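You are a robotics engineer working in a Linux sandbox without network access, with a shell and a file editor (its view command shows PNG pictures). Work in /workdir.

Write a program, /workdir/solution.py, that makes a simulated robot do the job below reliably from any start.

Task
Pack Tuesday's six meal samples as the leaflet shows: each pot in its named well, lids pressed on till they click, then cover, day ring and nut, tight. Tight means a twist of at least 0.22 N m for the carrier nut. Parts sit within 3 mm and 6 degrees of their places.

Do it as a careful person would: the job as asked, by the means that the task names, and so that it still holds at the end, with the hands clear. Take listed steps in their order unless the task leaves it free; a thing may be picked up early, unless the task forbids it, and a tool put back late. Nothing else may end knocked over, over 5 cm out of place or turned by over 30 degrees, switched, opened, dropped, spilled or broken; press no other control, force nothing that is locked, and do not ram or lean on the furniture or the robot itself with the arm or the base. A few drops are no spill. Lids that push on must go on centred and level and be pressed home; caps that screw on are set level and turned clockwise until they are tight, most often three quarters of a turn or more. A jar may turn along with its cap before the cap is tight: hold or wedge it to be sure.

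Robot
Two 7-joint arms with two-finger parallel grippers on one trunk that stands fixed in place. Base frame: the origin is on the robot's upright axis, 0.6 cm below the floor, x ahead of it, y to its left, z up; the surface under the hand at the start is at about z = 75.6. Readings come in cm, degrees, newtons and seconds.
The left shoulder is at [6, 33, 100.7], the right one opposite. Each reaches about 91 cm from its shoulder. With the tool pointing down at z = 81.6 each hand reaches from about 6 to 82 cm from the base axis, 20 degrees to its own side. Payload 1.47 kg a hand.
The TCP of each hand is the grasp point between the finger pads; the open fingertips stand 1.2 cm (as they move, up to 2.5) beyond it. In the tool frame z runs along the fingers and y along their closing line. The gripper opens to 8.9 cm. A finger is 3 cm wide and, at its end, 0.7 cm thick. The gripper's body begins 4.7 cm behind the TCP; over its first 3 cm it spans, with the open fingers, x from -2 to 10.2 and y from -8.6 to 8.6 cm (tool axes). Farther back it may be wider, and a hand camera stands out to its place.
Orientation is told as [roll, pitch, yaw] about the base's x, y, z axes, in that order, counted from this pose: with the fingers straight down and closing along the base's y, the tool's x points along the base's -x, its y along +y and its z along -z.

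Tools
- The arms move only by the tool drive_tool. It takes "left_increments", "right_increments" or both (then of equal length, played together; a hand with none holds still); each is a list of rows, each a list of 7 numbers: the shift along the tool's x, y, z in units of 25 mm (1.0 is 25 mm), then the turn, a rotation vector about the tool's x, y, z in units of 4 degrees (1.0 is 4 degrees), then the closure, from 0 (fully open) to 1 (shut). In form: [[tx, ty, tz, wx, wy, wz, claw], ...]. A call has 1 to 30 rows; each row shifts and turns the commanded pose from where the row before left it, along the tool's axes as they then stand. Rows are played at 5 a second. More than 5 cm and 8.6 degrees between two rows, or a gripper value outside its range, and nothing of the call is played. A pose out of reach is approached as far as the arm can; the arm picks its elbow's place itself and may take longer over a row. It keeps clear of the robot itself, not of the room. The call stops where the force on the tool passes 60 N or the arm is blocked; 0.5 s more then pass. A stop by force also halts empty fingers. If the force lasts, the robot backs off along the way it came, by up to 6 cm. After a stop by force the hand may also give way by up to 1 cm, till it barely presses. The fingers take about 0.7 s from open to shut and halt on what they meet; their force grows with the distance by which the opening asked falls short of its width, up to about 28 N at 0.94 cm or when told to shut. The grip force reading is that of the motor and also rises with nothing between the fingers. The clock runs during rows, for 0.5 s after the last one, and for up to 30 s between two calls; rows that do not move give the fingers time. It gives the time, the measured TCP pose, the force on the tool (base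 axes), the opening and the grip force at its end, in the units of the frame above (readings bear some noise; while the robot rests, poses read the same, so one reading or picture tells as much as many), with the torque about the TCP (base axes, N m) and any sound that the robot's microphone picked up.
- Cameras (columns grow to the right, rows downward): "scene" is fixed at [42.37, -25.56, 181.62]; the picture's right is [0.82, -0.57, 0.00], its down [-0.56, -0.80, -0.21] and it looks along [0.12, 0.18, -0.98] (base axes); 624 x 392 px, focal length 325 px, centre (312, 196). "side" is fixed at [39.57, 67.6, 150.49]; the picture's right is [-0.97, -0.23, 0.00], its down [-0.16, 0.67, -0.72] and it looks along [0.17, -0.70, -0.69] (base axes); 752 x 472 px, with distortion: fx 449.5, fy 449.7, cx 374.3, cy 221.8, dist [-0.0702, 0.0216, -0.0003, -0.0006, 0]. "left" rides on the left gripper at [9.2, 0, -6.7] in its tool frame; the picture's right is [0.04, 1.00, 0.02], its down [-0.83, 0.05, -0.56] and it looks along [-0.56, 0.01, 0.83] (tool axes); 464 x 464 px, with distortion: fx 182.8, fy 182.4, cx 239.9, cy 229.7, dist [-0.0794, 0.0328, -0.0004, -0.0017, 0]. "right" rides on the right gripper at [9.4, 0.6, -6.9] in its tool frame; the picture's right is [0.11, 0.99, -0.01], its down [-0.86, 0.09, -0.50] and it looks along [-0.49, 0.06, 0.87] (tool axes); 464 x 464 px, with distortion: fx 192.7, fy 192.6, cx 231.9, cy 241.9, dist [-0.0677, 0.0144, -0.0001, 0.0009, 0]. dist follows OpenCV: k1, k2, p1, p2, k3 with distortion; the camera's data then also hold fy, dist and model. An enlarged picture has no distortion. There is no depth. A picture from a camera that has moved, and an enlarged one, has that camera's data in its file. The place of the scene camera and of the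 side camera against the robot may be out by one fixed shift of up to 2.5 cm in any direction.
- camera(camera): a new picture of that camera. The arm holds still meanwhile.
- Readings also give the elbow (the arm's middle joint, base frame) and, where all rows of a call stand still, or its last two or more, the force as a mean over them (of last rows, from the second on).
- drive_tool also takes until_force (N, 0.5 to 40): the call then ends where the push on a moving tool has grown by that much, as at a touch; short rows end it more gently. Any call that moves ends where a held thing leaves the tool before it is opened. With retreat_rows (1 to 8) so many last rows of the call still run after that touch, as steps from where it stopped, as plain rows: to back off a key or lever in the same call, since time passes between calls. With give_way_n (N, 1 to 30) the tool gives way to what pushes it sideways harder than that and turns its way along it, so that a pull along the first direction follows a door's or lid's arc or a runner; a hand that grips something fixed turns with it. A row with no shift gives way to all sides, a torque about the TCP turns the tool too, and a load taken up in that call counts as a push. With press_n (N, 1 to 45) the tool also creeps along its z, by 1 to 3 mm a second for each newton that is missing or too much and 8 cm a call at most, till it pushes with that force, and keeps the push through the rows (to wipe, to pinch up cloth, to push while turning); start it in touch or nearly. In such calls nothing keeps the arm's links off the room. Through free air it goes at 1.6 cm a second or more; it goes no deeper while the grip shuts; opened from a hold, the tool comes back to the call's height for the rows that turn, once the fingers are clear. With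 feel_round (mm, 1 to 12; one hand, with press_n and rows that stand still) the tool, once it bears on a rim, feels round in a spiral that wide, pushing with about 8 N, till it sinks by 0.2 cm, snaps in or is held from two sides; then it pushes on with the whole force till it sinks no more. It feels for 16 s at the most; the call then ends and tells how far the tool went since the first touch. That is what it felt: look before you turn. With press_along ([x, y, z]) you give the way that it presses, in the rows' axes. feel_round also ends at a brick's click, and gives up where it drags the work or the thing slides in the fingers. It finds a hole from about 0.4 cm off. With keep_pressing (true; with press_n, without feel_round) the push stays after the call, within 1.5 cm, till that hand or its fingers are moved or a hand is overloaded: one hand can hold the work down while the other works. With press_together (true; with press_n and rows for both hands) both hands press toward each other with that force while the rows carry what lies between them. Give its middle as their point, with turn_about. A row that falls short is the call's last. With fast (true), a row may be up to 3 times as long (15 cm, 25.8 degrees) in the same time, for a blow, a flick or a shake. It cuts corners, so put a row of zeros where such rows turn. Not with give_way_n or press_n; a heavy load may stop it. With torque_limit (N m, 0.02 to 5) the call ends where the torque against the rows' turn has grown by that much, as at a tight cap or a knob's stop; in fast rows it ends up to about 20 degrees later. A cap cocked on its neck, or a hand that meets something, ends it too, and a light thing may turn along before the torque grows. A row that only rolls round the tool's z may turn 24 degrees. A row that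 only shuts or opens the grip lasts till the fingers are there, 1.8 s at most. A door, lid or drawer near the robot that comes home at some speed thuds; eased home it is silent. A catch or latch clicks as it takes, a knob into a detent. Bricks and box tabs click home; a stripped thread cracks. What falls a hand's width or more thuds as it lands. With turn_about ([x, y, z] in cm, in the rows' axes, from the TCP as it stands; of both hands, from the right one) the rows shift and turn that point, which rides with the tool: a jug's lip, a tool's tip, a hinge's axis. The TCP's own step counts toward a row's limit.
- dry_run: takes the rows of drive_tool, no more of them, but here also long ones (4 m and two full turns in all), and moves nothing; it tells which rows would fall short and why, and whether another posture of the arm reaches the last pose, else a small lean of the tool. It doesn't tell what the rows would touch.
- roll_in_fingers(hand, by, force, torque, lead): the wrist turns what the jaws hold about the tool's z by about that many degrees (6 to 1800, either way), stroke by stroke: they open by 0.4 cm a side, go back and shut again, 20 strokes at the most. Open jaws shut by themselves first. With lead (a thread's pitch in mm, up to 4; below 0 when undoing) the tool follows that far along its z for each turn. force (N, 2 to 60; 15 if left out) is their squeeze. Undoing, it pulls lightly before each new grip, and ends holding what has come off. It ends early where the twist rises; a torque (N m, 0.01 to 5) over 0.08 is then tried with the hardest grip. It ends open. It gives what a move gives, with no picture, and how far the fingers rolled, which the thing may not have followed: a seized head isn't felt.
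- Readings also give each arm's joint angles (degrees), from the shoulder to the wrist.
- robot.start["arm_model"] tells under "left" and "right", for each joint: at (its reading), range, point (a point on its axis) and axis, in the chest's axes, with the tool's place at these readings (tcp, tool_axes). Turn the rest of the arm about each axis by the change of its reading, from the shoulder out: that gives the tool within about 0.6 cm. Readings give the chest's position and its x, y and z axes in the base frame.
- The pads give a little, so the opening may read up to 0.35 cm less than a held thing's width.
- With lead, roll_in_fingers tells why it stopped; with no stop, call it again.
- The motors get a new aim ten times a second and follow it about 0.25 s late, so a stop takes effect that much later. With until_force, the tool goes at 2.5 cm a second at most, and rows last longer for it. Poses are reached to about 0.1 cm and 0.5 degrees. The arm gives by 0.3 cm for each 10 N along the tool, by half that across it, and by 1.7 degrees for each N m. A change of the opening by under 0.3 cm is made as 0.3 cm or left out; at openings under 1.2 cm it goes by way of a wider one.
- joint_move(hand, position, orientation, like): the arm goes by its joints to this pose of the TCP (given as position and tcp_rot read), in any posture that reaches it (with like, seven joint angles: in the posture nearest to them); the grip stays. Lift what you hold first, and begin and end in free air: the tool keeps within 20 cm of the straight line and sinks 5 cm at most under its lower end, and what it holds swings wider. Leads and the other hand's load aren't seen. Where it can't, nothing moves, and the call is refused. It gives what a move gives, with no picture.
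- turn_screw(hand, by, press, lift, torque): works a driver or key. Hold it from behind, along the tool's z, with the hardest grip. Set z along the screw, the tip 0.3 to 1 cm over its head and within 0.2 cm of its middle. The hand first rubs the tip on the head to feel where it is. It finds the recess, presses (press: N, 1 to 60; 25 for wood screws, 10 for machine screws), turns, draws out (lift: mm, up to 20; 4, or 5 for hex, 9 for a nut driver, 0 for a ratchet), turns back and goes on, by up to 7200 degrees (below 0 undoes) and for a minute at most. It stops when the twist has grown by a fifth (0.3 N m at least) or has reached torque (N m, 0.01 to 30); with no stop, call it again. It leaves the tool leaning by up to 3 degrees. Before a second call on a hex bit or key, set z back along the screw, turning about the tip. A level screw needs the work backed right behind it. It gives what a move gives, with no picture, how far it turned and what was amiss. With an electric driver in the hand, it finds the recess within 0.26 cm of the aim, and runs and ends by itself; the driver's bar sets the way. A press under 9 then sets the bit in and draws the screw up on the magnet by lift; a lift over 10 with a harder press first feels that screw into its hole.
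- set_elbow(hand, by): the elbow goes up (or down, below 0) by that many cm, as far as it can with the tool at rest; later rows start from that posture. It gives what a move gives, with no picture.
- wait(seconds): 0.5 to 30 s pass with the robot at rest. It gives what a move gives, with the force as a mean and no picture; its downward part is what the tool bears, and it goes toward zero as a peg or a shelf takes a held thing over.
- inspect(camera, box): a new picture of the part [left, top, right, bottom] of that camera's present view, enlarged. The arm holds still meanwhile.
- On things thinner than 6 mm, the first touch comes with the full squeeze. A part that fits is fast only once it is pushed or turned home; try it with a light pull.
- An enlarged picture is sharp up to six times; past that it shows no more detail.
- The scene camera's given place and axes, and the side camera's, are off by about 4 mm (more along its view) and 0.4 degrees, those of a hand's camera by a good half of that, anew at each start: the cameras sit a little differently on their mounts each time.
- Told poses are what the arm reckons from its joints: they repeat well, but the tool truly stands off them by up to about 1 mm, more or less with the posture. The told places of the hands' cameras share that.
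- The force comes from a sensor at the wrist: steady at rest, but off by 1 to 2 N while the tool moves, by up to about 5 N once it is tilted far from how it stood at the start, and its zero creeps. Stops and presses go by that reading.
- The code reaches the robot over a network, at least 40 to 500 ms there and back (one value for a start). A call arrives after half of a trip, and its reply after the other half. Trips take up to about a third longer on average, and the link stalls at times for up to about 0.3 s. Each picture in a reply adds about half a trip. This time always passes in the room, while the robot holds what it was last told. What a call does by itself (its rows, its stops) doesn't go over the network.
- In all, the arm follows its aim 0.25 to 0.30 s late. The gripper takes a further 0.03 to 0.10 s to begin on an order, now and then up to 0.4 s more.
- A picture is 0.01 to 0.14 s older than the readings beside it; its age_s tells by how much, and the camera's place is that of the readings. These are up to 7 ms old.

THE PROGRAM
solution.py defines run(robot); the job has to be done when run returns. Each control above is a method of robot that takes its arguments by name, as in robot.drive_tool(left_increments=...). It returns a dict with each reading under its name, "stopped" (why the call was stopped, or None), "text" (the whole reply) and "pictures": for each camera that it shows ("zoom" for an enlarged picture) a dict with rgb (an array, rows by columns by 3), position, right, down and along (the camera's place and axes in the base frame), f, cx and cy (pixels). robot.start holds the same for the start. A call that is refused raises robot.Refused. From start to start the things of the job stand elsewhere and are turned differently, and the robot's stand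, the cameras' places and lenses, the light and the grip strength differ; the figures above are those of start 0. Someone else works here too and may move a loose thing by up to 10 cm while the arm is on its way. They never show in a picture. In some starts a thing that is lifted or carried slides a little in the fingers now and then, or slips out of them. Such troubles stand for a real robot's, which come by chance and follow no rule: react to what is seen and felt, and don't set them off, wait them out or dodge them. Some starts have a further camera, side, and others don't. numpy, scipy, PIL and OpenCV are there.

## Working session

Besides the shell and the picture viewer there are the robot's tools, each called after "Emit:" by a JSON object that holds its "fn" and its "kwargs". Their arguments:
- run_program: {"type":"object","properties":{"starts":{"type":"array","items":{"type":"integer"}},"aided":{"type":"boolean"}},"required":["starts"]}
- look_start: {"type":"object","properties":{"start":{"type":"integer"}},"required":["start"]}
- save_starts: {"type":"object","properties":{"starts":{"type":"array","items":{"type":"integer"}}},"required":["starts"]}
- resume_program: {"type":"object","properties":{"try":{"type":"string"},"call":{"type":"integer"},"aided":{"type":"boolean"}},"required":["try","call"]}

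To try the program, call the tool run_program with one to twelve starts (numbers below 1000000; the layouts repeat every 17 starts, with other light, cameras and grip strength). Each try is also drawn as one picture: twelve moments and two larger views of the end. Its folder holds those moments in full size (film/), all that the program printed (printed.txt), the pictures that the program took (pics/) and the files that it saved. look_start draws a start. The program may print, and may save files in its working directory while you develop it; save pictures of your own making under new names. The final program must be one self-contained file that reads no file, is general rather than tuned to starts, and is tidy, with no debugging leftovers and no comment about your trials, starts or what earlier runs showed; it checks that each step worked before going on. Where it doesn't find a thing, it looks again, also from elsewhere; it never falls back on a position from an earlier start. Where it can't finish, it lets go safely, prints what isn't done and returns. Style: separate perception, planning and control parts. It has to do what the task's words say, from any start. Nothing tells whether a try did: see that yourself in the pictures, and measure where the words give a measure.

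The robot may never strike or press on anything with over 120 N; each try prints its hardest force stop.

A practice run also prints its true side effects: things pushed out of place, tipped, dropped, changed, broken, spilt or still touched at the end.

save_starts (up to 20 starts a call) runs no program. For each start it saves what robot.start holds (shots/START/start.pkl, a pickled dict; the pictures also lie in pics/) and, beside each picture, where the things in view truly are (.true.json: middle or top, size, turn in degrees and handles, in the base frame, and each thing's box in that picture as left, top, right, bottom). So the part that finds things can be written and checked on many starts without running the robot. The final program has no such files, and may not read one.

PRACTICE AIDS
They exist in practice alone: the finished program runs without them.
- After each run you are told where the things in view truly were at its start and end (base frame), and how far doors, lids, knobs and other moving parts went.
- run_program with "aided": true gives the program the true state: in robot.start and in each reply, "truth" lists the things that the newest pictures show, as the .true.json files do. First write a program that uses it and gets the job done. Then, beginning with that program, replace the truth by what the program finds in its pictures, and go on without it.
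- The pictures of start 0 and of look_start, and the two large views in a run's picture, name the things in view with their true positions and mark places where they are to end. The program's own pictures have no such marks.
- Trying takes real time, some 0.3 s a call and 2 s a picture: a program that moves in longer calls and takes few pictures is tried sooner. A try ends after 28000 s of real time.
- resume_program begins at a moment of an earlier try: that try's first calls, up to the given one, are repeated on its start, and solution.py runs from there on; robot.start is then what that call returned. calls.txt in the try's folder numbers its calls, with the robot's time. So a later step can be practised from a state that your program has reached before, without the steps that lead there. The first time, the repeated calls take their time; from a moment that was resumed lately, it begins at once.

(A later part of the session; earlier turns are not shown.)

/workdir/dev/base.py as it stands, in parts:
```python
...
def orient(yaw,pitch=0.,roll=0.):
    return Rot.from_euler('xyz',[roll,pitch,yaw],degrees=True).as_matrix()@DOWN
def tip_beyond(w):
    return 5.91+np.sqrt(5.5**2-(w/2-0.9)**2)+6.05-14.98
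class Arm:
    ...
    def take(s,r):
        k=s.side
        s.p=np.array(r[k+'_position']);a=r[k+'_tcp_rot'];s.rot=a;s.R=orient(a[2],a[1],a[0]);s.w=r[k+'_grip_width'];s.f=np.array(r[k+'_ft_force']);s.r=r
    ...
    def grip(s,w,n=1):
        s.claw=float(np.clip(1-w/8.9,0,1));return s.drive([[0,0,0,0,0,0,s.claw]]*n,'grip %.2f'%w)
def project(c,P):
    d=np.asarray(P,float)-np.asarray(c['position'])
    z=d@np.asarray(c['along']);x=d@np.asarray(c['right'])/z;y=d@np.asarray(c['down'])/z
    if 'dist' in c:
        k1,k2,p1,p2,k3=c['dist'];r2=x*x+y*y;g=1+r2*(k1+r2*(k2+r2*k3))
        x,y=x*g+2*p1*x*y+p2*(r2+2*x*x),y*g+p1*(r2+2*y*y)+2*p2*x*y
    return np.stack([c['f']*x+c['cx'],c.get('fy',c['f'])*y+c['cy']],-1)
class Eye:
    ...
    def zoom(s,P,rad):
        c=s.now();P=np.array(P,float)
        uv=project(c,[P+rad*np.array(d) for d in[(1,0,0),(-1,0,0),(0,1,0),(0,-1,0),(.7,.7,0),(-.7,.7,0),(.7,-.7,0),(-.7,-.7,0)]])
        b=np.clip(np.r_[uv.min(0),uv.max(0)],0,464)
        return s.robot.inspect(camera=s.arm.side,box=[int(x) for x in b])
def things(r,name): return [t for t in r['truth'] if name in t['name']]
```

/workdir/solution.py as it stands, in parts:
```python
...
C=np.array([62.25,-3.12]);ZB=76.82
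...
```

```bash
cd /workdir; sed -E 's/ q \[[^]]*\]//; s/ +/ /g; s/None \[\]//' runs/006_start0/printed.txt | head -62 | cut -c1-330
```

```text
move[ 45. 26.88 100. ] left t 3.0 [44.99 26.92 99.92] [0.2, -0.1, 70.1] F [-0.2 -0.2 0. ] T [0.04, -0.03, 0.0] w 8.87 0.0 
move[ 45. -33.12 100. ] right t 6.1 [ 44.99 -33.09 100.01] [0.0, -0.1, -70.1] F [0. 0.2 0. ] T [-0.01, 0.01, 0.01] w 8.87 0.0 
--- peas
move[61.2 21.2 94. ] left t 8.0 [61.27 21.1 94.15] [0.1, 0.4, 89.9] F [0.2 0. 0.4] T [0.0, 0.02, 0.01] w 7.28 0.1 
move[61.2 21.2 86.69] left t 9.3 [61.19 21.24 86.68] [0.0, 0.5, 89.8] F [0.1 0. 0.2] T [-0.01, 0.0, 0.01] w 7.28 0.1 
move[61.2 21.2 81.69] left t 11.2 [61.15 21.24 81.67] [0.0, 0.4, 89.8] F [ 0. 0.1 -0.2] T [-0.01, -0.01, 0.01] w 7.28 0.0 
grip 4.50 left t 13.2 [61.13 21.22 81.67] [0.0, 0.5, 89.8] F [0.2 0. 0. ] T [0.03, -0.01, 0.0] w 5.24 16.9 
move[61.2 21.2 96. ] left t 15.3 [61.16 21.09 95.96] [-0.1, 0.2, 89.8] F [ 0. 0. -1.4] T [0.01, -0.01, 0.0] w 5.24 16.5 
move[67.96 -7.64 96. ] left t 17.8 [66.42 -1.18 96.01] [-0.1, 0.2, 75.8] F [-0.2 -0.2 -1.3] T [0.03, -0.04, 0.0] w 5.24 16.9 None ['left hand out of reach, approached as far as the arm can: row 7 (row 7: the arm is stretched; short by 3.0 cm and 2.0 degrees)']
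move[67.96 -7.64 84.61] left t 19.6 [66.59 -2.14 94.16] [-0.2, 0.2, 75.3] F [-0.1 -0.1 -1.4] T [0.02, -0.02, 0.0] w 5.24 16.9 None ['left hand out of reach, approached as far as the arm can: row 1 (row 1: the arm is stretched; short by 1.1 cm and 0.0 degrees)']
move[67.96 -7.64 84.61] left t 20.9 [66.63 -2.66 93.02] [-0.3, 0.2, 74.7] F [-0.1 0. -1.5] T [0.0, -0.03, 0.0] w 5.24 16.1 None ['left hand out of reach, approached as far as the arm can: row 1 (row 1: the arm is stretched; short by 2.5 cm and 1.0 degrees)']
move[67.96 -7.64 82.01] left t 24.8 [66.79 -3.82 90.09] [-0.2, 0.2, 74.1] F [-0.1 0. -1.2] T [0.01, -0.02, 0.0] w 5.24 16.7 None ['left hand out of reach, approached as far as the arm can: row 9 (row 9: the arm is stretched; short by 0.5 cm and 0.0 degrees)']
move[67.96 -7.64 82.01] left t 25.9 [66.79 -3.91 89.76] [-0.2, 0.2, 73.6] F [-0.1 0. -1.2] T [0.01, -0.01, 0.0] w 5.24 16.4 
grip 6.30 left t 27.3 [66.77 -3.93 89.75] [-0.2, 0.2, 73.6] F [-0.3 0. 0. ] T [0.01, -0.04, 0.0] w 6.29 0.1 
move[67.96 -7.64 94. ] left t 28.3 [66.7 -4.02 89.82] [-0.2, 0.2, 73.6] F [-0.2 0.1 0.1] T [0.0, -0.02, 0.0] w 6.29 0.2 None ['left hand out of reach, approached as far as the arm can: row 1 (row 1: the arm is stretched; short by 2.8 cm and 1.0 degrees)']
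--- stew
move[62.4 28.2 94. ] left t 31.9 [62.41 28.08 94.06] [-0.3, -0.1, 90.0] F [-0.1 0. -0.2] T [0.01, -0.01, 0.0] w 7.28 0.1 
move[62.4 28.2 86.69] left t 33.2 [62.42 28.2 86.75] [-0.3, -0.1, 90.0] F [0.4 0.2 0.8] T [-0.03, 0.04, 0.0] w 7.28 0.1 
move[62.4 28.2 81.69] left t 35.9 [62.28 28.26 81.58] [-0.3, -0.1, 90.0] F [-0.2 0. -0.1] T [0.01, -0.03, 0.0] w 7.28 0.1 
grip 4.50 left t 38.0 [62.27 28.27 81.6 ] [-0.3, -0.1, 90.0] F [ 0.1 0.4 -0.1] T [0.02, 0.0, 0.0] w 5.24 16.9 
move[62.4 28.2 96. ] left t 39.8 [62.49 28.19 96.03] [-0.2, -0.1, 90.0] F [-0.2 0.2 -1.1] T [-0.02, -0.04, 0.0] w 5.24 16.6 
move[69.02 -0.44 96. ] left t 42.3 [68.28 2.62 95.92] [0.1, -0.2, 91.2] F [-0.2 0.1 -1.5] T [0.0, -0.03, 0.0] w 5.24 16.8 None ['left hand out of reach, approached as far as the arm can: row 8 (row 8: the arm is stretched; short by 3.1 cm and 0.0 degrees)']
move[69.02 -0.44 84.61] left t 44.7 [69.03 -0.38 84.7 ] [0.0, -0.1, 91.7] F [-0.2 0. -1.4] T [0.01, -0.03, 0.0] w 5.24 17.1 
move[69.02 -0.44 84.61] left t 46.6 [69.06 -0.5 84.6 ] [0.3, 0.2, 91.7] F [-0.2 0.1 -1.3] T [0.0, -0.02, 0.0] w 5.24 17.3 
move[69.02 -0.44 82.01] left t 49.1 [69.02 -0.44 83.36] [-0.4, 0.1, 91.7] F [-0.1 0. -1.6] T [0.0, 0.0, -0.01] w 5.24 16.6 stopped in row 6 (left hand): the force on the tool changed by as much as was asked; the commanded pose now lies on the row's line, as far along as the tool got ["stopped in row 6 (left hand): the force on t
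grip 6.30 left t 50.3 [69. -0.48 83.38] [-0.4, 0.1, 91.7] F [-0.2 0. 0. ] T [0.01, -0.02, 0.0] w 6.29 0.0 
move[69.02 -0.44 94. ] left t 51.6 [68.94 -0.41 88.94] [-0.2, 0.0, 91.7] F [-0.2 0. 0. ] T [0.01, -0.02, 0.0] w 6.29 0.1 None ['left hand out of reach, approached as far as the arm can: row 2 (row 2: the arm is stretched; short by 1.6 cm and 0.0 degrees)']
move[ 45. 26.88 100. ] left t 55.5 [45.12 26.83 99.85] [0.0, -0.1, 69.8] F [-0.3 0.1 0. ] T [-0.02, -0.04, 0.0] w 6.29 0.0 
--- soup
move[ 59.2 -29.2 94. ] right t 58.1 [ 59.13 -29.24 93.99] [0.0, 0.0, -89.7] F [ 0. -0.2 0.2] T [0.01, -0.01, 0.01] w 7.28 0.1 
move[ 59.2 -29.2 86.69] right t 60.1 [ 59.26 -29.13 86.67] [0.0, 0.0, -89.7] F [0.1 0. 0.1] T [-0.02, 0.0, 0.0] w 7.28 0.1 
move[ 59.2 -29.2 81.69] right t 62.1 [ 59.21 -29.17 81.71] [-0.1, 0.1, -89.6] F [0.1 0.1 0.4] T [-0.01, 0.02, 0.0] w 7.28 0.0 
grip 4.50 right t 64.1 [ 59.25 -29.19 81.74] [0.0, 0.0, -89.7] F [0.2 0. 0.1] T [0.0, 0.03, 0.0] w 5.21 17.1 
move[ 59.2 -29.2 96. ] right t 65.8 [ 59.15 -29.21 95.96] [-0.1, 0.0, -89.7] F [ 0. 0.3 -1.1] T [-0.06, 0.0, 0.0] w 5.21 16.4 
move[63.31 4.08 96. ] right t 68.6 [62.86 -0.7 96.09] [-0.1, -0.2, -37.3] F [ 0. 0.2 -1. ] T [-0.03, 0.0, 0.0] w 5.21 16.7 None ['right hand out of reach, approached as far as the arm can: row 8 (row 8: joint 1 at its end (1 is at the shoulder); short by 1.1 cm and 2.0 degrees)']
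move[63.31 4.08 84.61] right t 69.8 [63.01 -0.16 94.18] [0.4, -0.2, -36.3] F [-0.2 -0.2 -1.5] T [0.01, -0.02, 0.01] w 5.21 16.4 None ['right hand out of reach, approached as far as the arm can: row 1 (row 1: joint 1 at its end (1 is at the shoulder); short by 1.2 cm and 1.0 degrees)']
move[63.31 4.08 84.61] right t 70.8 [63.11 0.13 93.19] [0.5, -0.2, -35.7] F [ 0.1 0. -1.3] T [-0.02, 0.01, 0.0] w 5.21 16.9 None ['right hand out of reach, approached as far as the arm can: row 1 (row 1: joint 1 at its end (1 is at the shoulder); short by 2.4 cm and 2.0 degrees)']
move[63.31 4.08 82.01] right t 73.2 [63.19 0.53 91.73] [0.5, -0.1, -34.8] F [-0.1 0. -1.1] T [0.0, -0.03, 0.0] w 5.21 16.4 None ['right hand out of reach, approached as far as the arm can: row 5 (row 5: joint 1 at its end (1 is at the shoulder); short by 0.5 cm and 1.0 degrees)']
grip 6.30 right t 74.5 [63.2 0.54 91.71] [0.5, -0.1, -34.8] F [-0.2 0. -0.1] T [0.0, -0.03, 0.0] w 6.32 0.0 
move[63.31 4.08 94. ] right t 75.6 [63.16 0.59 91.81] [0.5, -0.1, -34.8] F [0. 0. 0.] T [-0.01, -0.01, 0.0] w 6.32 0.0 None ['right hand out of reach, approached as far as the arm can: row 1 (row 1: joint 1 at its end (1 is at the shoulder); short by 2.0 cm and 3.0 degrees)']
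--- berries
move[ 59.6 -36. 94. ] right t 78.4 [ 59.55 -35.98 93.88] [-0.1, 0.1, -90.0] F [-0.3 -0.3 0.2] T [0.04, -0.04, 0.0] w 7.32 0.1 
move[ 59.6 -36. 86.69] right t 79.7 [ 59.72 -36.09 86.69] [-0.2, 0.2, -90.0] F [-0.2 0.1 -0.3] T [-0.03, -0.03, 0.0] w 7.32 0.2 
move[ 59.6 -36. 81.69] right t 81.7 [ 59.55 -35.98 81.71] [-0.2, 0.1, -90.0] F [ 0. 0.1 -0.1] T [-0.02, 0.0, 0.0] w 7.32 0.0 
grip 4.50 right t 83.7 [ 59.54 -35.98 81.69] [-0.1, 0.1, -90.0] F [-0.3 -0.1 0. ] T [-0.01, -0.02, 0.0] w 5.12 17.1 
move[ 59.6 -36. 96. ] right t 85.7 [ 59.66 -35.99 96.07] [-0.1, 0.4, -90.0] F [0.2 0.6 0.3] T [-0.1, 0.03, 0.01] w 4.43 0.1 stopped in row 4 (right hand): the held thing left the tool; the commanded pose is now the measured one ['heard: thud', 'stopped in row 4 (right hand): the held thing left the tool; the commanded pose is no
move[56.54 1.4 96. ] right t 89.3 [56.61 1.26 95.99] [0.1, -0.2, -108.5] F [0.2 0.1 0.2] T [-0.03, 0.02, -0.01] w 4.5 0.0 
move[56.54 1.4 84.61] right t 91.6 [56.47 1.59 84.56] [0.1, 0.1, -108.4] F [ 0.1 -0.2 0.1] T [0.01, 0.01, 0.0] w 4.5 0.0 
move[56.54 1.4 84.61] right t 92.7 [56.52 1.44 84.68] [0.1, 0.1, -108.4] F [0. 0. 0.2] T [-0.02, 0.0, 0.0] w 4.5 0.1 
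move[56.54 1.4 82.01] right t 95.4 [56.52 1.43 81.99] [0.0, 0.1, -108.4] F [ 0.1 -0.1 0.2] T [0.01, 0.0, 0.0] w 4.5 0.1 
grip 6.30 right t 96.7 [56.53 1.43 82.01] [0.1, 0.1, -108.4] F [-0.2 0.1 0.5] T [-0.01, -0.03, 0.0] w 6.29 0.0 
move[56.54 1.4 94. ] right t 98.2 [56.66 1.36 94. ] [-0.4, 0.0, -108.5] F [ 0.1 -0.2 0. ] T [0.01, 0.0, 0.0] w 6.29 0.1 
--- mash
move[ 57.7 -19.3 94. ] right t 101.0 [ 57.68 -19.13 93.93] [0.3, 0.0, -89.9] F [-0.2 0. 0.1] T [-0.01, -0.04, 0.0] w 7.28 0.0 
move[ 57.7 -19.3 86.69] right t 103.1 [ 57.72 -19.44 86.75] [0.0, -0.1, -89.9] F [-0.1 0.1 0.2] T [-0.03, -0.01, 0.0] w 7.28 0.1 
move[ 57.7 -19.3 81.69] right t 105.1 [ 57.73 -19.31 81.7 ] [0.0, -0.1, -89.9] F [-0.1 -0.1 0.3] T [0.0, -0.02, 0.0] w 7.28 0.1 
grip 4.50 right t 107.1 [ 57.73 -19.32 81.73] [0.0, 0.0, -89.9] F [ 0.2 -0.1 0.3] T [0.0, 0.02, 0.0] w 5.15 17.0 
move[ 57.7 -19.3 96. ] right t 108.8 [ 57.62 -19.23 95.98] [-0.1, -0.1, -89.9] F [ 0.2 -0.6 -1.1] T [0.05, 0.01, 0.0] w 5.15 16.9 
move[ 61.19 -10.32 96. ] right t 111.5 [ 61.23 -10.26 96.04] [0.0, -0.5, -28.2] F [-0.4 -0.4 -1.3] T [0.05, -0.06, 0.0] w 5.15 17.0 
move[ 61.19 -10.32 84.61] right t 112.9 [ 61.11 -10.34 84.62] [0.0, 0.1, -28.7] F [-0.1 0. -0.8] T [-0.01, 0.0, 0.0] w 5.15 16.0 
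move[ 61.19 -10.32 84.61] right t 114.0 [ 61.17 -10.29 84.55] [-0.1, 0.1, -28.2] F [ 0. 0. -0.8] T [-0.01, 0.0, 0.0] w 5.15 16.3 
move[ 61.19 -10.32 82.01] right t 117.0 [ 61.12 -10.32 82.51] [-0.1, 0.1, -28.2] F [0.1 0. 0.7] T [-0.01, -0.02, 0.0] w 5.15 16.5 stopped in row 7 (right hand): the force on the tool changed by as much as was asked; the commanded pose now lies on the row's line, as far along as the tool got ["stopped in row 7 (right hand): the f
```

```bash
cd /workdir; sed -E 's/ q \[[^]]*\]//; s/ +/ /g; s/None \[\]//; s/T \[[^]]*\]//' runs/006_start0/printed.txt | tail -n +63 | grep -E "^---|heard|stopped|grip 5|grip 4|press|rim" | sed -E "s/; the commanded pose[^[]*//; s/.stopped in row [0-9]+ \((left|right) hand\): the force on the tool changed by as much as was asked//g" | cut -c1-260; grep -m1 "held thing" runs/006_start0/printed.txt | cut -c150-
```

```text
--- carrots
grip 4.50 left t 130.7 [59.52 13.44 81.67] [0.2, 0.2, 89.9] F [-0.4 0.1 0. ]  w 4.5 0.0 
--- lid carrots
grip 5.00 left t 151.4 [52.77 16.15 78.56] [-0.1, 0.0, 45.2] F [-0.3 -0.1 0.2]  w 6.01 26.2 
rim at 85.18330601085555
--- lid berries
grip 5.00 left t 182.3 [52.17 33.11 79.14] [0.3, -0.3, 44.9] F [-0.6 0.8 10.8]  w 5.92 23.1 
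rim at 85.18330601085555
press left t 205.7 [57.22 0.98 82.29] [-1.8, 0.4, 71.6] F [-11.6 7.9 45.6]  w 0.0 22.1 
--- lid soup
grip 5.00 left t 216.6 [54.14 24.01 78.58] [0.1, 0.1, 45.3] F [-0.3 0.1 0.4]  w 6.01 25.3 
rim at 85.18330601085555
move[63.31 4.08 83.58] left t 225.2 [63.36 4.14 86.56] [-0.2, -0.1, 11.7] F [-0.1 0.3 0.9]  w 6.01 25.7[; the commanded pose now lies on the row's line, as far along as the tool got"]
--- lid stew
grip 5.00 right t 249.5 [ 47.39 -37.16 79.16] [-0.5, -0.4, -45.1] F [-0.3 -1.4 12.1]  w 5.92 24.3 
rim at 85.18330601085555
move[69.02 -0.44 83.58] right t 261.5 [69.17 -0.39 86.55] [0.2, 0.0, -88.5] F [-0.2 -0.2 0.5]  w 6.01 25.0[; the commanded pose now lies on the row's line, as far along as the tool got"]
move[69.02 -0.44 83.18] right t 268.9 [69.13 -0.23 87.67] [0.2, 0.0, -88.5] F [0.1 0.5 0.9]  w 0.0 22.5[; the commanded pose now lies on the row's line, as far along as the tool got"]
press right t 273.3 [70.25 -0.26 87.49] [3.4, 0.9, -88.9] F [-0.2 0.2 0.4]  w 0.0 22.1 stopped in row 15 (right hand): the arm was blocked (hand on something outside)['stops so far: 1', 'stopped in row 15 (right hand): the arm was blocked (hand on something ou
--- lid peas
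grip 5.00 right t 284.4 [ 48.58 -20.36 79.1 ] [-0.3, -0.3, -45.4] F [-2.5 -3.3 13.3]  w 5.95 25.6 None ['stops so far: 1']
rim at 85.18330601085555
move[67.96 -7.64 83.58] right t 294.0 [68. -7.66 86.54] [-0.1, 0.3, -108.6] F [-0.3 0.2 1. ]  w 6.01 24.6['stops so far: 1', ; the commanded pose now lies on the row's line, as far along as the tool got"]
--- lid mash
grip 5.00 right t 315.5 [ 48.66 -29.69 78.55] [0.3, 0.0, -45.2] F [0.3 0.1 0.1]  w 5.92 24.0 None ['stops so far: 1']
rim at 85.18330601085555
move[ 61.19 -10.32 83.58] right t 325.1 [ 61.32 -10.31 85.19] [-0.1, -0.1, -28.6] F [0.1 0.4 0.6]  w 5.92 24.4['stops so far: 1', ; the commanded pose now lies on the row's line, as far along as the tool got"]
move[ 61.19 -10.32 83.18] right t 332.1 [ 61.23 -10.32 87.16] [0.4, 0.3, -28.1] F [0.4 0.3 0.9]  w 0.0 22.5['stops so far: 1', ; the commanded pose now lies on the row's line, as far along as the tool got"]
press right t 336.0 [ 61.99 -10.5 86.78] [0.9, -1.6, -28.6] F [-10.6 -9.3 44.6]  w 0.0 22.2 None ['stops so far: 1']
, 96.0, -66.7, 98.8, -53.4] stopped in row 4 (right hand): the held thing left the tool; the commanded pose is now the measured one ['heard: thud', 'stopped in row 4 (right hand): the held thing left the tool; the commanded pose is now the measured one']
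```

View /workdir/runs/006_start0/film.png

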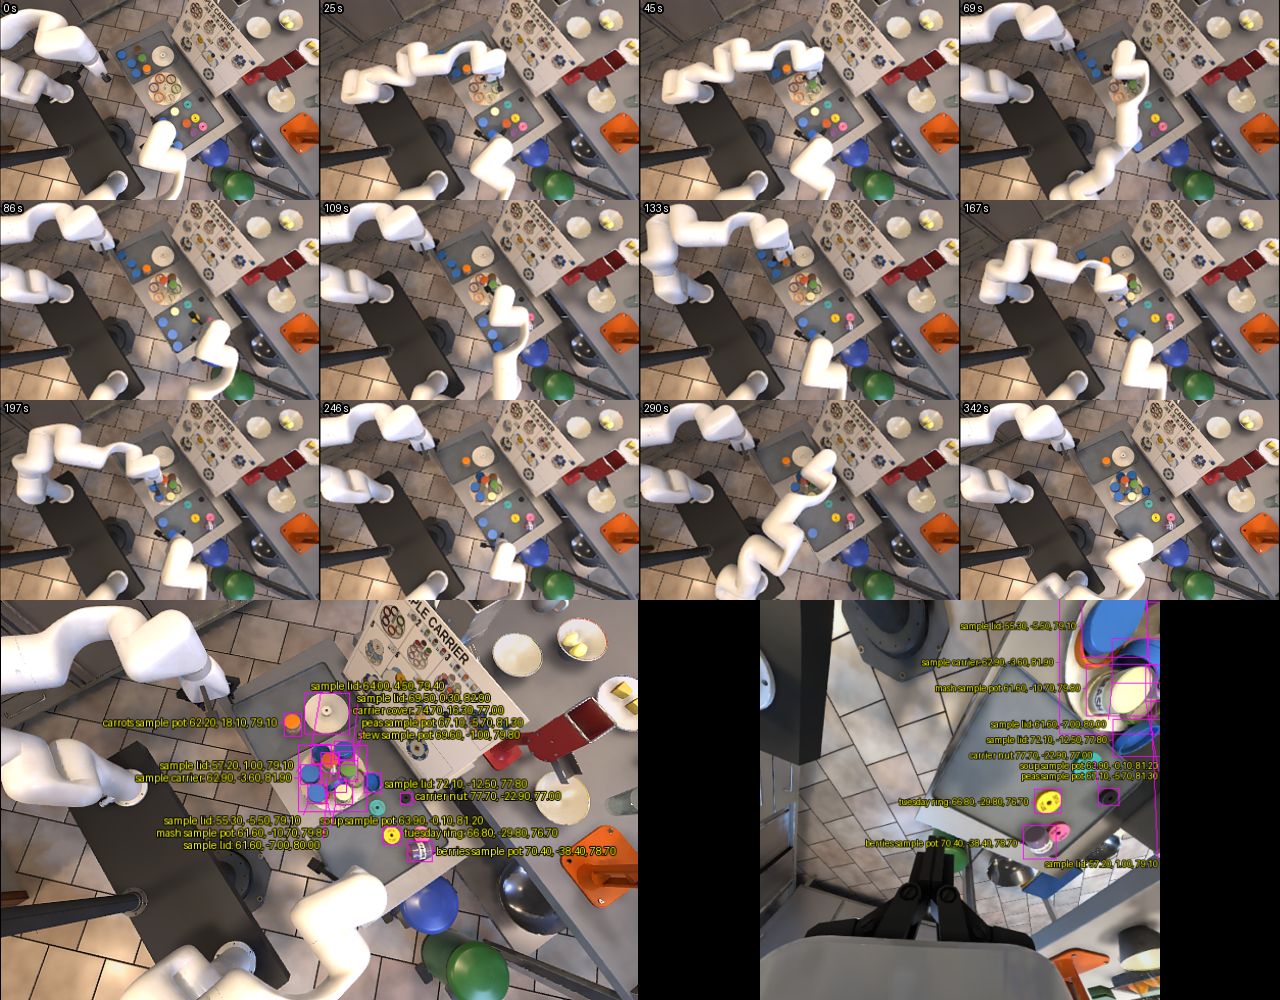

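```bash
cd /workdir; cat > dev/e3.py <<'E'
class Arm2(Arm):
    def __init__(s,robot,side):
        super().__init__(robot,side);s.cp=s.p.copy();s.cR=s.R.copy()
    def show(s,tag=''):
        r=s.r;k=s.side
        extra=[l for l in r['text'].split('\n') if not l.startswith(('left_','right_','chest','t:')) and 'joints allow' not in l]
        print(tag,k[0],r.get('t'),s.p,'err',(s.p-s.cp).round(2),np.degrees(Rot.from_matrix(s.R@s.cR.T).as_rotvec()).round(1),'F',s.f,'T',r[k+'_ft_torque'],'w',s.w,r[k+'_finger_force'],'q',r[k+'_joint angles'],extra or '')
    def drive(s,rows,tag='',**kw):
        r=s.robot.drive_tool(**{s.side+'_increments':[[float(x) for x in row] for row in rows]},**kw);s.take(r)
        p0=s.cp.copy()
        for row in rows:
            s.cp=s.cp+s.cR@np.array(row[:3])*2.5;s.cR=s.cR@Rot.from_rotvec(np.radians(np.array(row[3:6])*4)).as_matrix()
        if "row's line" in r['text']:
            d=(s.cp-p0)/max(1e-6,np.linalg.norm(s.cp-p0));s.cp=p0+d*((s.p-p0)@d)
        s.show(tag)
        if 'now the measured' in r['text'] or 'out of reach' in r['text'] or 'press_n' in kw: s.sync()
        return r
    def sync(s): s.cp=s.p.copy();s.cR=s.R.copy()
    def move(s,p,R=None,step=4.,tag='move',**kw):
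        R=s.cR if R is None else R
        rows=s.rows(p,R,step,p0=s.cp,R0=s.cR)
        for i in range(0,len(rows),30): r=s.drive(rows[i:i+30],tag,**kw)
        return r
def run(robot):
    A={1:Arm2(robot,'left'),-1:Arm2(robot,'right')};E={k:Eye(robot,a) for k,a in A.items()}
    T=robot.start;ct=things(T,'sample carrier')[0];K=ct['size'][0]/22.4;C=np.array(ct['centre'][:2]);ZB=ct['foot_top_z'][0]+1.22*K
    WELL={n:ct['yaw']+60*i for i,n in enumerate(['mash','peas','stew','soup','berries','carrots'])}
    def well(n):a=np.radians(WELL[n]);return C+7.28*K*np.array([np.cos(a),np.sin(a)])
    def wyaw(n,sg):
        c=[WELL[n]-90+d+180*k for d in(-20,20) for k in range(-3,4)]
        return min([y for y in c if 10<y*sg<200],key=lambda y:abs(y-70*sg))
    def side(P,rad,name):
        uv=project(T['pictures']['side'],P);h=rad*5
        r=robot.inspect(camera='side',box=[int(uv[0]-h),int(uv[1]-h),int(uv[0]+h),int(uv[1]+h)])
        print('   TRUE',[(t['name'][:9],t['centre'],t['tilt'],t['yaw'],t['foot_top_z']) for t in r['truth'] if name in t['name'] and np.linalg.norm(np.array(t['centre'][:2])-P[:2])<3])
    def park(sg): A[sg].move([45,C[1]+sg*30,100],orient(70*sg))
    for sg,a in A.items():
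        a.take(robot.joint_move(hand=a.side,position=[45,C[1]+sg*30,100],orientation=[0,0,70*sg],like=[0,-15,0,128,0,68,-110]));a.cp=np.array([45,C[1]+sg*30,100]);a.cR=orient(70*sg);a.show('jm')
    lids=things(T,'lid')
    def pick(sg,t,yaw,tipz):
        a=A[sg];e=E[sg];p=np.array(t['centre']);d=t['size'][0] if 'cover' not in t['name'] else 3.4*K
        z=tipz+tip_beyond(d);a.claw=1-(d+1.6)/8.9;a.move([p[0],p[1],94],orient(yaw));a.move([p[0],p[1],z+6]);r=e.zoom(p,t['size'][0]/2+2)
        t=min(things(r,t['name']),key=lambda t:np.linalg.norm(t['centre']-p));p=np.array(t['centre']);a.move([p[0],p[1],z+5])
        a.move([p[0],p[1],z],step=2);a.grip(0);a.move([p[0],p[1],z+2]);e.zoom(p+[0,0,2.5],t['size'][0]/2+1.5);a.move([p[0],p[1],94],step=3);return z-t['foot_top_z'][0],d
    for sg in(1,-1):
        a=A[sg];e=E[sg]
        t=min([t for t in things(T,'pot') if (t['centre'][1]-C[1])*sg>0],key=lambda t:abs(t['centre'][1]-C[1]));n=t['name'].split()[0];print('---',n)
        h,d=pick(sg,t,90*sg,t['foot_top_z'][1]-3);w=well(n);R=orient(wyaw(n,sg));zs=ZB+h
        a.move([*w,94],R);a.move([*w,zs+2.2],R);e.zoom([*w,zs-1],6);print('seat',zs)
        a.move([*w,zs-.4],R,step=.3,until_force=8);a.grip(d+1);a.move([*w,94],R);side(np.r_[w,zs],6,'pot')
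        t=min([t for t in lids if (t['centre'][1]-C[1])*sg>0],key=lambda t:abs(abs(t['centre'][1]-C[1])-26));print('--- lid')
        h,d=pick(sg,t,45*sg,t['foot_top_z'][0]+.5);zs=ZB+5.9*K+h
        a.move([*w,94],R);a.move([*w,zs+1],R);e.zoom([*w,zs-2],5);print('rim at',zs)
        a.move([*w,zs-1.6],R,step=.15,until_force=3);side(np.r_[w,zs],8,'lid')
        if sg==1:
            for k in range(10):
                r=a.move(a.cp-[0,0,.25],R,tag='push')
                if a.f[2]>45:break
            side(np.r_[w,zs],8,'lid');a.move(a.p*[0,0,1]+a.cp*[1,1,0]);a.grip(d+.8);a.move([*w,94],R)
        else:
            a.grip(d+.8);a.move([*w,zs+3],R);a.grip(0);e.zoom([*w,zs-2],5);a.move([*w,zs-2],R,step=.2,until_force=3)
            for k in range(10):
                r=a.move(a.cp-[0,0,.25],R,tag='push')
                if a.f[2]>45:break
            side(np.r_[w,zs],8,'lid');a.move([*w,94],R)
        e.zoom([*w,zs-2],5);side(np.r_[w,zs],8,'lid');park(sg)
    top=ct['foot_top_z'][1]
    for name,sg,seat in(('cover',1,6.47),('ring',-1,8.37),('nut',-1,9.67)):
        print('---',name);a=A[sg];e=E[sg];t=things(T,name)[0]
        h,d=pick(sg,t,70*sg,t['foot_top_z'][0]+(.7 if sg==1 else .3));R=orient(60*sg)
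        a.move([*C,94],R);a.move([*C,top+h+.8]);e.zoom([*C,top+1.5],t['size'][0]/2+2);print('top',top+h,'seat',ZB+seat*K+h)
        a.move([*C,ZB+seat*K+h-.3],step=.25,until_force=4);side(np.r_[C,top],8,name)
        if name=='nut':break
        a.grip(d+1);a.move([*C,94],R);e.zoom([*C,top-3],12)
        if sg==1:park(1)
    a.drive([[0,0,0,0,0,3,1]]*15,'turn',press_n=5,torque_limit=.28);side(np.r_[C,top],8,'carrier')
    for k in range(5):
        r=robot.roll_in_fingers(hand='right',by=720,force=20,torque=.3,lead=1.5);a.take(r);a.show('roll');a.sync();side(np.r_[C,top],8,'carrier')
        if 'twist' in r['text']:break
    a.move(a.cp+[0,0,6])
E
cat dev/base.py dev/e3.py > solution.py
```

```text
(no output)
```

Emit:
{"fn": "run_program", "kwargs": {"starts": [2,5], "aided": true}}

```text
start 2: the program ran to its end; ended at 320 s after 157 calls; force stops 0; side effects: none; picture: runs/007_start2/film.png
truly, at the start (base frame, cm): sample carrier middle [46.7, 13.0, 81.5], turned -84.0 degrees; soup sample pot middle [48.5, 37.5, 78.8], turned -133.0 degrees; stew sample pot middle [50.1, 29.4, 78.8], turned -177.0 degrees; peas sample pot middle [48.9, -5.0, 78.8], turned -18.0 degrees; mash sample pot middle [49.5, -20.7, 78.8], turned 52.0 degrees; carrots sample pot middle [47.3, -12.8, 78.8], turned 156.0 degrees; berries sample pot middle [49.3, 47.4, 78.8], turned -23.0 degrees; carrier cover middle [59.7, 35.2, 77.0], turned 96.0 degrees; tuesday ring middle [57.7, -12.2, 76.7], turned -157.0 degrees; sample lid middle [39.7, 31.9, 76.9], turned -86.0 degrees; sample lid middle [41.3, 45.5, 76.9], turned 152.0 degrees; sample lid middle [39.3, 38.8, 76.9], turned 86.0 degrees; sample lid middle [41.1, -21.3, 76.9], turned 88.0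 degrees; sample lid middle [40.5, -3.9, 76.9], turned 38.0 degrees; sample lid middle [39.9, -13.8, 76.9], turned -179.0 degrees; carrier nut middle [61.0, -6.2, 77.0], turned 141.0 degrees
truly, at the end (base frame, cm): sample carrier middle [48.8, 14.3, 81.5], turned 134.0 degrees; soup sample pot middle [49.3, 37.0, 78.8], turned -132.0 degrees; stew sample pot middle [47.0, 7.7, 79.5], turned 67.0 degrees; peas sample pot middle [42.3, 12.7, 79.5], turned -158.0 degrees; mash sample pot middle [49.5, -20.7, 78.8], turned 52.0 degrees; carrots sample pot middle [47.3, -12.8, 78.8], turned 156.0 degrees; berries sample pot middle [50.0, 47.0, 78.8], turned -22.0 degrees; carrier cover middle [48.8, 14.3, 83.7], turned -58.0 degrees; tuesday ring middle [48.8, 14.3, 85.2], turned 73.0 degrees; sample lid middle [40.5, 31.4, 76.9], turned -85.0 degrees; sample lid middle [42.0, 45.0, 76.9], turned 152.0 degrees; sample lid middle [51.7, 28.5, 77.3], turned -139.0 degrees; sample lid middle [41.1, -21.3, 76.9], turned 88.0 degrees; sample lid middle [40.5, -3.9, 76.9], turned 38.0 degrees; sample lid middle [42.3, 12.7, 82.0], turned -5.0 degrees; carrier nut middle [48.8, 14.3, 86.7], turned -134.0 degrees

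move r 162.9 [46.74 12.96 90.91] err [ 0.04 -0.04 -0.03] [-0.1  0.  -0.1] F [-0.2  0.4 -0.1] T [-0.06, -0.02, 0.0] w 3.15 27.7 q [27.6, 33.9, 28.0, 83.7, -16.6, 66.7, -61.7] 
top 90.13527267879434 seat 88.49603160736575
move r 165.6 [46.68 13.   89.22] err [-0.02  0.    0.  ] [-0.1  0.  -0.1] F [0.3 0.3 0.6] T [-0.04, 0.02, 0.01] w 3.15 27.8 q [27.7, 34.8, 27.7, 85.2, -17.2, 64.4, -61.3] ["stopped in row 9 (right hand): the force on the tool changed by as much as was asked; the commanded pose now lies on the row's line, as far along as the tool got"]
   TRUE [('carrier n', [46.7, 13.0, 87.3], 0, 151.0, [86.4, 88.2])]
turn r 169.4 [46.71 12.94 89.14] err [ 0.01 -0.06 -0.08] [ 0.   0.1 -0.3] F [-1.4 -2.4  3.9] T [-0.05, 0.06, 0.01] w 3.15 27.7 q [51.0, 31.8, -3.3, 85.9, 2.1, 62.4, 107.5] 
   TRUE [('sample ca', [46.7, 13.0, 81.5], 0, -84.0, [75.6, 87.4]), ('carrier c', [46.8, 13.0, 83.7], 0, 83.0, [82.8, 84.6]), ('carrier n', [46.7, 13.0, 87.3], 0, -29.0, [86.4, 88.2])]
roll r 219.4 [46.84 12.89 88.83] err [ 0.13 -0.05 -0.31] [-0.1  0.3 -0.6] F [0.3 0.1 0.3] T [-0.03, 0.05, 0.01] w 4.72 0.1 q [49.7, 32.3, -1.9, 85.5, 1.4, 62.6, 108.3] ['fingers rolled: 720.0', 'strokes: 5']
   TRUE [('sample ca', [46.8, 12.9, 81.5], 0, -85.0, [75.6, 87.4]), ('carrier c', [46.8, 12.9, 83.7], 0, 83.0, [82.8, 84.6]), ('carrier n', [46.8, 12.9, 87.0], 0, -30.0, [86.1, 87.9])]
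roll r 270.0 [46.88 12.89 88.5 ] err [ 0.04  0.   -0.33] [-0.2  0.2 -0.5] F [0.3 0.5 0.3] T [-0.08, 0.05, 0.0] w 4.72 0.0 q [49.6, 32.8, -1.8, 85.2, 1.4, 62.6, 108.8] ['fingers rolled: 720.0', 'strokes: 5']
   TRUE [('sample ca', [46.8, 12.9, 81.5], 0, -85.0, [75.6, 87.4]), ('carrier c', [46.8, 13.0, 83.7], 0, 83.0, [82.8, 84.6]), ('carrier n', [46.8, 12.9, 86.8], 0, -29.0, [85.9, 87.7])]
roll r 318.4 [46.8  13.01 88.28] err [-0.08  0.12 -0.22] [ 1.1  0.  90.3] F [0.2 0.3 0.2] T [-0.06, 0.04, 0.0] w 4.65 0.1 q [37.8, 33.3, 13.7, 85.8, -8.2, 62.1, 24.4] ['fingers rolled: 422.0', 'strokes: 5', 'stopped: the twist at the wrist rose to the torque asked for']
   TRUE [('sample ca', [46.8, 13.0, 81.5], 0, 132.0, [75.6, 87.4]), ('carrier c', [46.8, 13.0, 83.7], 0, -61.0, [82.8, 84.6]), ('carrier n', [46.8, 13.0, 86.7], 0, -136.0, [85.8, 87.6])]
move r 319.9 [46.87 13.04 94.44] err [0.07 0.03 0.16] [ 0.3 -0.1  0.1] F [0.6 0.5 0.4] T [-0.08, 0.09, 0.01] w 0.0 22.2 q [37.7, 30.4, 14.3, 80.2, -7.2, 70.3, 23.5] ['stopped in row 2 (right hand): the held thing left the tool; the commanded pose is now the measured one']

start 5: the program ran to its end; ended at 184 s after 161 calls; force stops 3, the hardest at 184 N; side effects: the hand isn't clear of samples base; picture: runs/007_start5/film.png
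truly, at the start (base frame, cm): sample carrier middle [47.5, 8.4, 80.3], turned -101.0 degrees; soup sample pot middle [50.6, -26.8, 77.5], turned -135.0 degrees; stew sample pot middle [44.5, 34.6, 77.5], turned -14.0 degrees; peas sample pot middle [45.3, 42.3, 77.5], turned 157.0 degrees; mash sample pot middle [43.1, 23.6, 77.5], turned -132.0 degrees; carrots sample pot middle [46.3, -9.3, 77.5], turned -140.0 degrees; berries sample pot middle [49.4, -16.5, 77.5], turned -61.0 degrees; carrier cover middle [55.6, 31.7, 75.5], turned 70.0 degrees; tuesday ring middle [56.0, -16.7, 75.2], turned -12.0 degrees; sample lid middle [34.4, 22.9, 75.4], turned -21.0 degrees; sample lid middle [35.0, 40.0, 75.4], turned 39.0 degrees; sample lid middle [34.5, 30.9, 75.4], turned -43.0 degrees; sample lid middle [41.1, -26.9, 75.4], turned 11.0 degrees; sample lid middle [36.7, -10.8, 75.4], turned 160.0 degrees; sample lid middle [40.7, -19.6, 75.4], turned 52.0 degrees; carrier nut middle [64.9, -10.5, 75.5], turned 134.0 degrees
truly, at the end (base frame, cm): sample carrier middle [50.5, 8.2, 80.3], turned -101.0 degrees; soup sample pot middle [50.6, -26.8, 77.5], turned -135.0 degrees; stew sample pot middle [45.2, 34.2, 77.5], turned -14.0 degrees; peas sample pot middle [46.0, 41.9, 77.5], turned 158.0 degrees; mash sample pot middle [46.0, 1.3, 79.7], turned -73.0 degrees; carrots sample pot middle [37.9, -1.4, 76.8], turned 104.0 degrees; berries sample pot middle [47.2, -17.0, 77.2], turned -95.0 degrees; carrier cover middle [42.4, 11.8, 77.7], turned 51.0 degrees; tuesday ring middle [44.7, 8.1, 77.8], turned 176.0 degrees; sample lid middle [35.1, 22.3, 75.4], turned -20.0 degrees; sample lid middle [35.6, 39.5, 75.4], turned 40.0 degrees; sample lid middle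 [46.0, 1.3, 82.3], turned 62.0 degrees; sample lid middle [41.1, -26.9, 75.4], turned 11.0 degrees; sample lid middle [36.7, -10.8, 75.4], turned 160.0 degrees; sample lid middle [35.4, -2.0, 77.0], turned -78.0 degrees; carrier nut middle [64.9, -10.5, 75.5], turned 134.0 degrees
 w 3.08 19.3 q [21.7, 27.7, 29.2, 87.3, -13.5, 69.8, -66.8] ['stops so far: 3, the hardest at 184 N']
move r 164.0 [47.68  8.35 90.26] err [ 0.18 -0.05  0.14] [-0.6  1.2 -0.1] F [ 0.1 -0.2 -0.6] T [0.02, 0.02, 0.0] w 3.08 19.5 q [21.7, 29.5, 28.6, 91.4, -14.6, 64.1, -66.0] ['stops so far: 3, the hardest at 184 N']
top 89.32150714416511 seat 87.56289107273653
move r 167.2 [47.68  8.44 87.4 ] err [0.18 0.04 0.14] [-0.5  1.1 -0.1] F [ 0.1  0.1 -0.4] T [-0.01, 0.03, 0.0] w 3.08 19.3 q [22.0, 31.4, 28.0, 93.5, -15.7, 60.4, -65.2] ['stops so far: 3, the hardest at 184 N']
   TRUE []
turn r 171.0 [47.48  8.51 83.81] err [-0.02  0.11 -3.45] [-0.6  1.2  0. ] F [-1.3  2.3 -0.7] T [-0.06, 0.01, 0.05] w 3.08 18.8 q [47.9, 31.1, -3.6, 96.1, 2.8, 54.2, 103.2] ['stops so far: 3, the hardest at 184 N']
   TRUE []
roll r 173.3 [47.48  8.51 83.81] err [0. 0. 0.] [0. 0. 0.] F [-0.2  0.5 -0.5] T [0.0, 0.03, 0.0] w 3.08 19.0 q [47.9, 31.1, -3.6, 96.1, 2.8, 54.2, 103.1] ['stops so far: 3, the hardest at 184 N', 'fingers rolled: 0.0', 'strokes: 0', 'stopped: the jaws are shut, and hold nothing']
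   TRUE []
roll r 175.5 [47.48  8.51 83.81] err [0. 0. 0.] [ 0.1  0.1 -0. ] F [ 0.1  0.1 -0.3] T [0.01, 0.05, 0.0] w 3.08 18.8 q [47.8, 31.1, -3.5, 96.1, 2.9, 54.2, 103.1] ['stops so far: 3, the hardest at 184 N', 'fingers rolled: 0.0', 'strokes: 0', 'stopped: the jaws are shut, and hold nothing']
   TRUE []
roll r 177.8 [47.48  8.51 83.81] err [0. 0. 0.] [0. 0. 0.] F [ 0.1  0.3 -0.3] T [-0.02, 0.04, -0.01] w 3.08 19.9 q [47.8, 31.1, -3.5, 96.1, 2.9, 54.2, 103.1] ['stops so far: 3, the hardest at 184 N', 'fingers rolled: 0.0', 'strokes: 0', 'stopped: the jaws are shut, and hold nothing']
   TRUE []
roll r 180.1 [47.48  8.51 83.81] err [0. 0. 0.] [0. 0. 0.] F [ 0.2  0.  -0.3] T [0.01, 0.06, -0.01] w 3.08 19.3 q [47.8, 31.1, -3.5, 96.1, 2.9, 54.2, 103.1] ['stops so far: 3, the hardest at 184 N', 'fingers rolled: 0.0', 'strokes: 0', 'stopped: the jaws are shut, and hold nothing']
   TRUE []
roll r 182.4 [47.48  8.51 83.81] err [0. 0. 0.] [0. 0. 0.] F [ 0.2  0.1 -0.3] T [0.01, 0.06, -0.01] w 3.08 18.5 q [47.8, 31.1, -3.5, 96.1, 2.9, 54.2, 103.1] ['stops so far: 3, the hardest at 184 N', 'fingers rolled: 0.0', 'strokes: 0', 'stopped: the jaws are shut, and hold nothing']
   TRUE []
move r 183.6 [47.44  8.45 89.69] err [-0.04 -0.06 -0.12] [-0.1  0.   0. ] F [ 0.3 -0.4 -0.4] T [0.07, 0.05, -0.01] w 3.08 19.2 q [47.9, 26.9, -3.7, 92.4, 2.4, 62.1, 103.4] ['stops so far: 3, the hardest at 184 N']
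```

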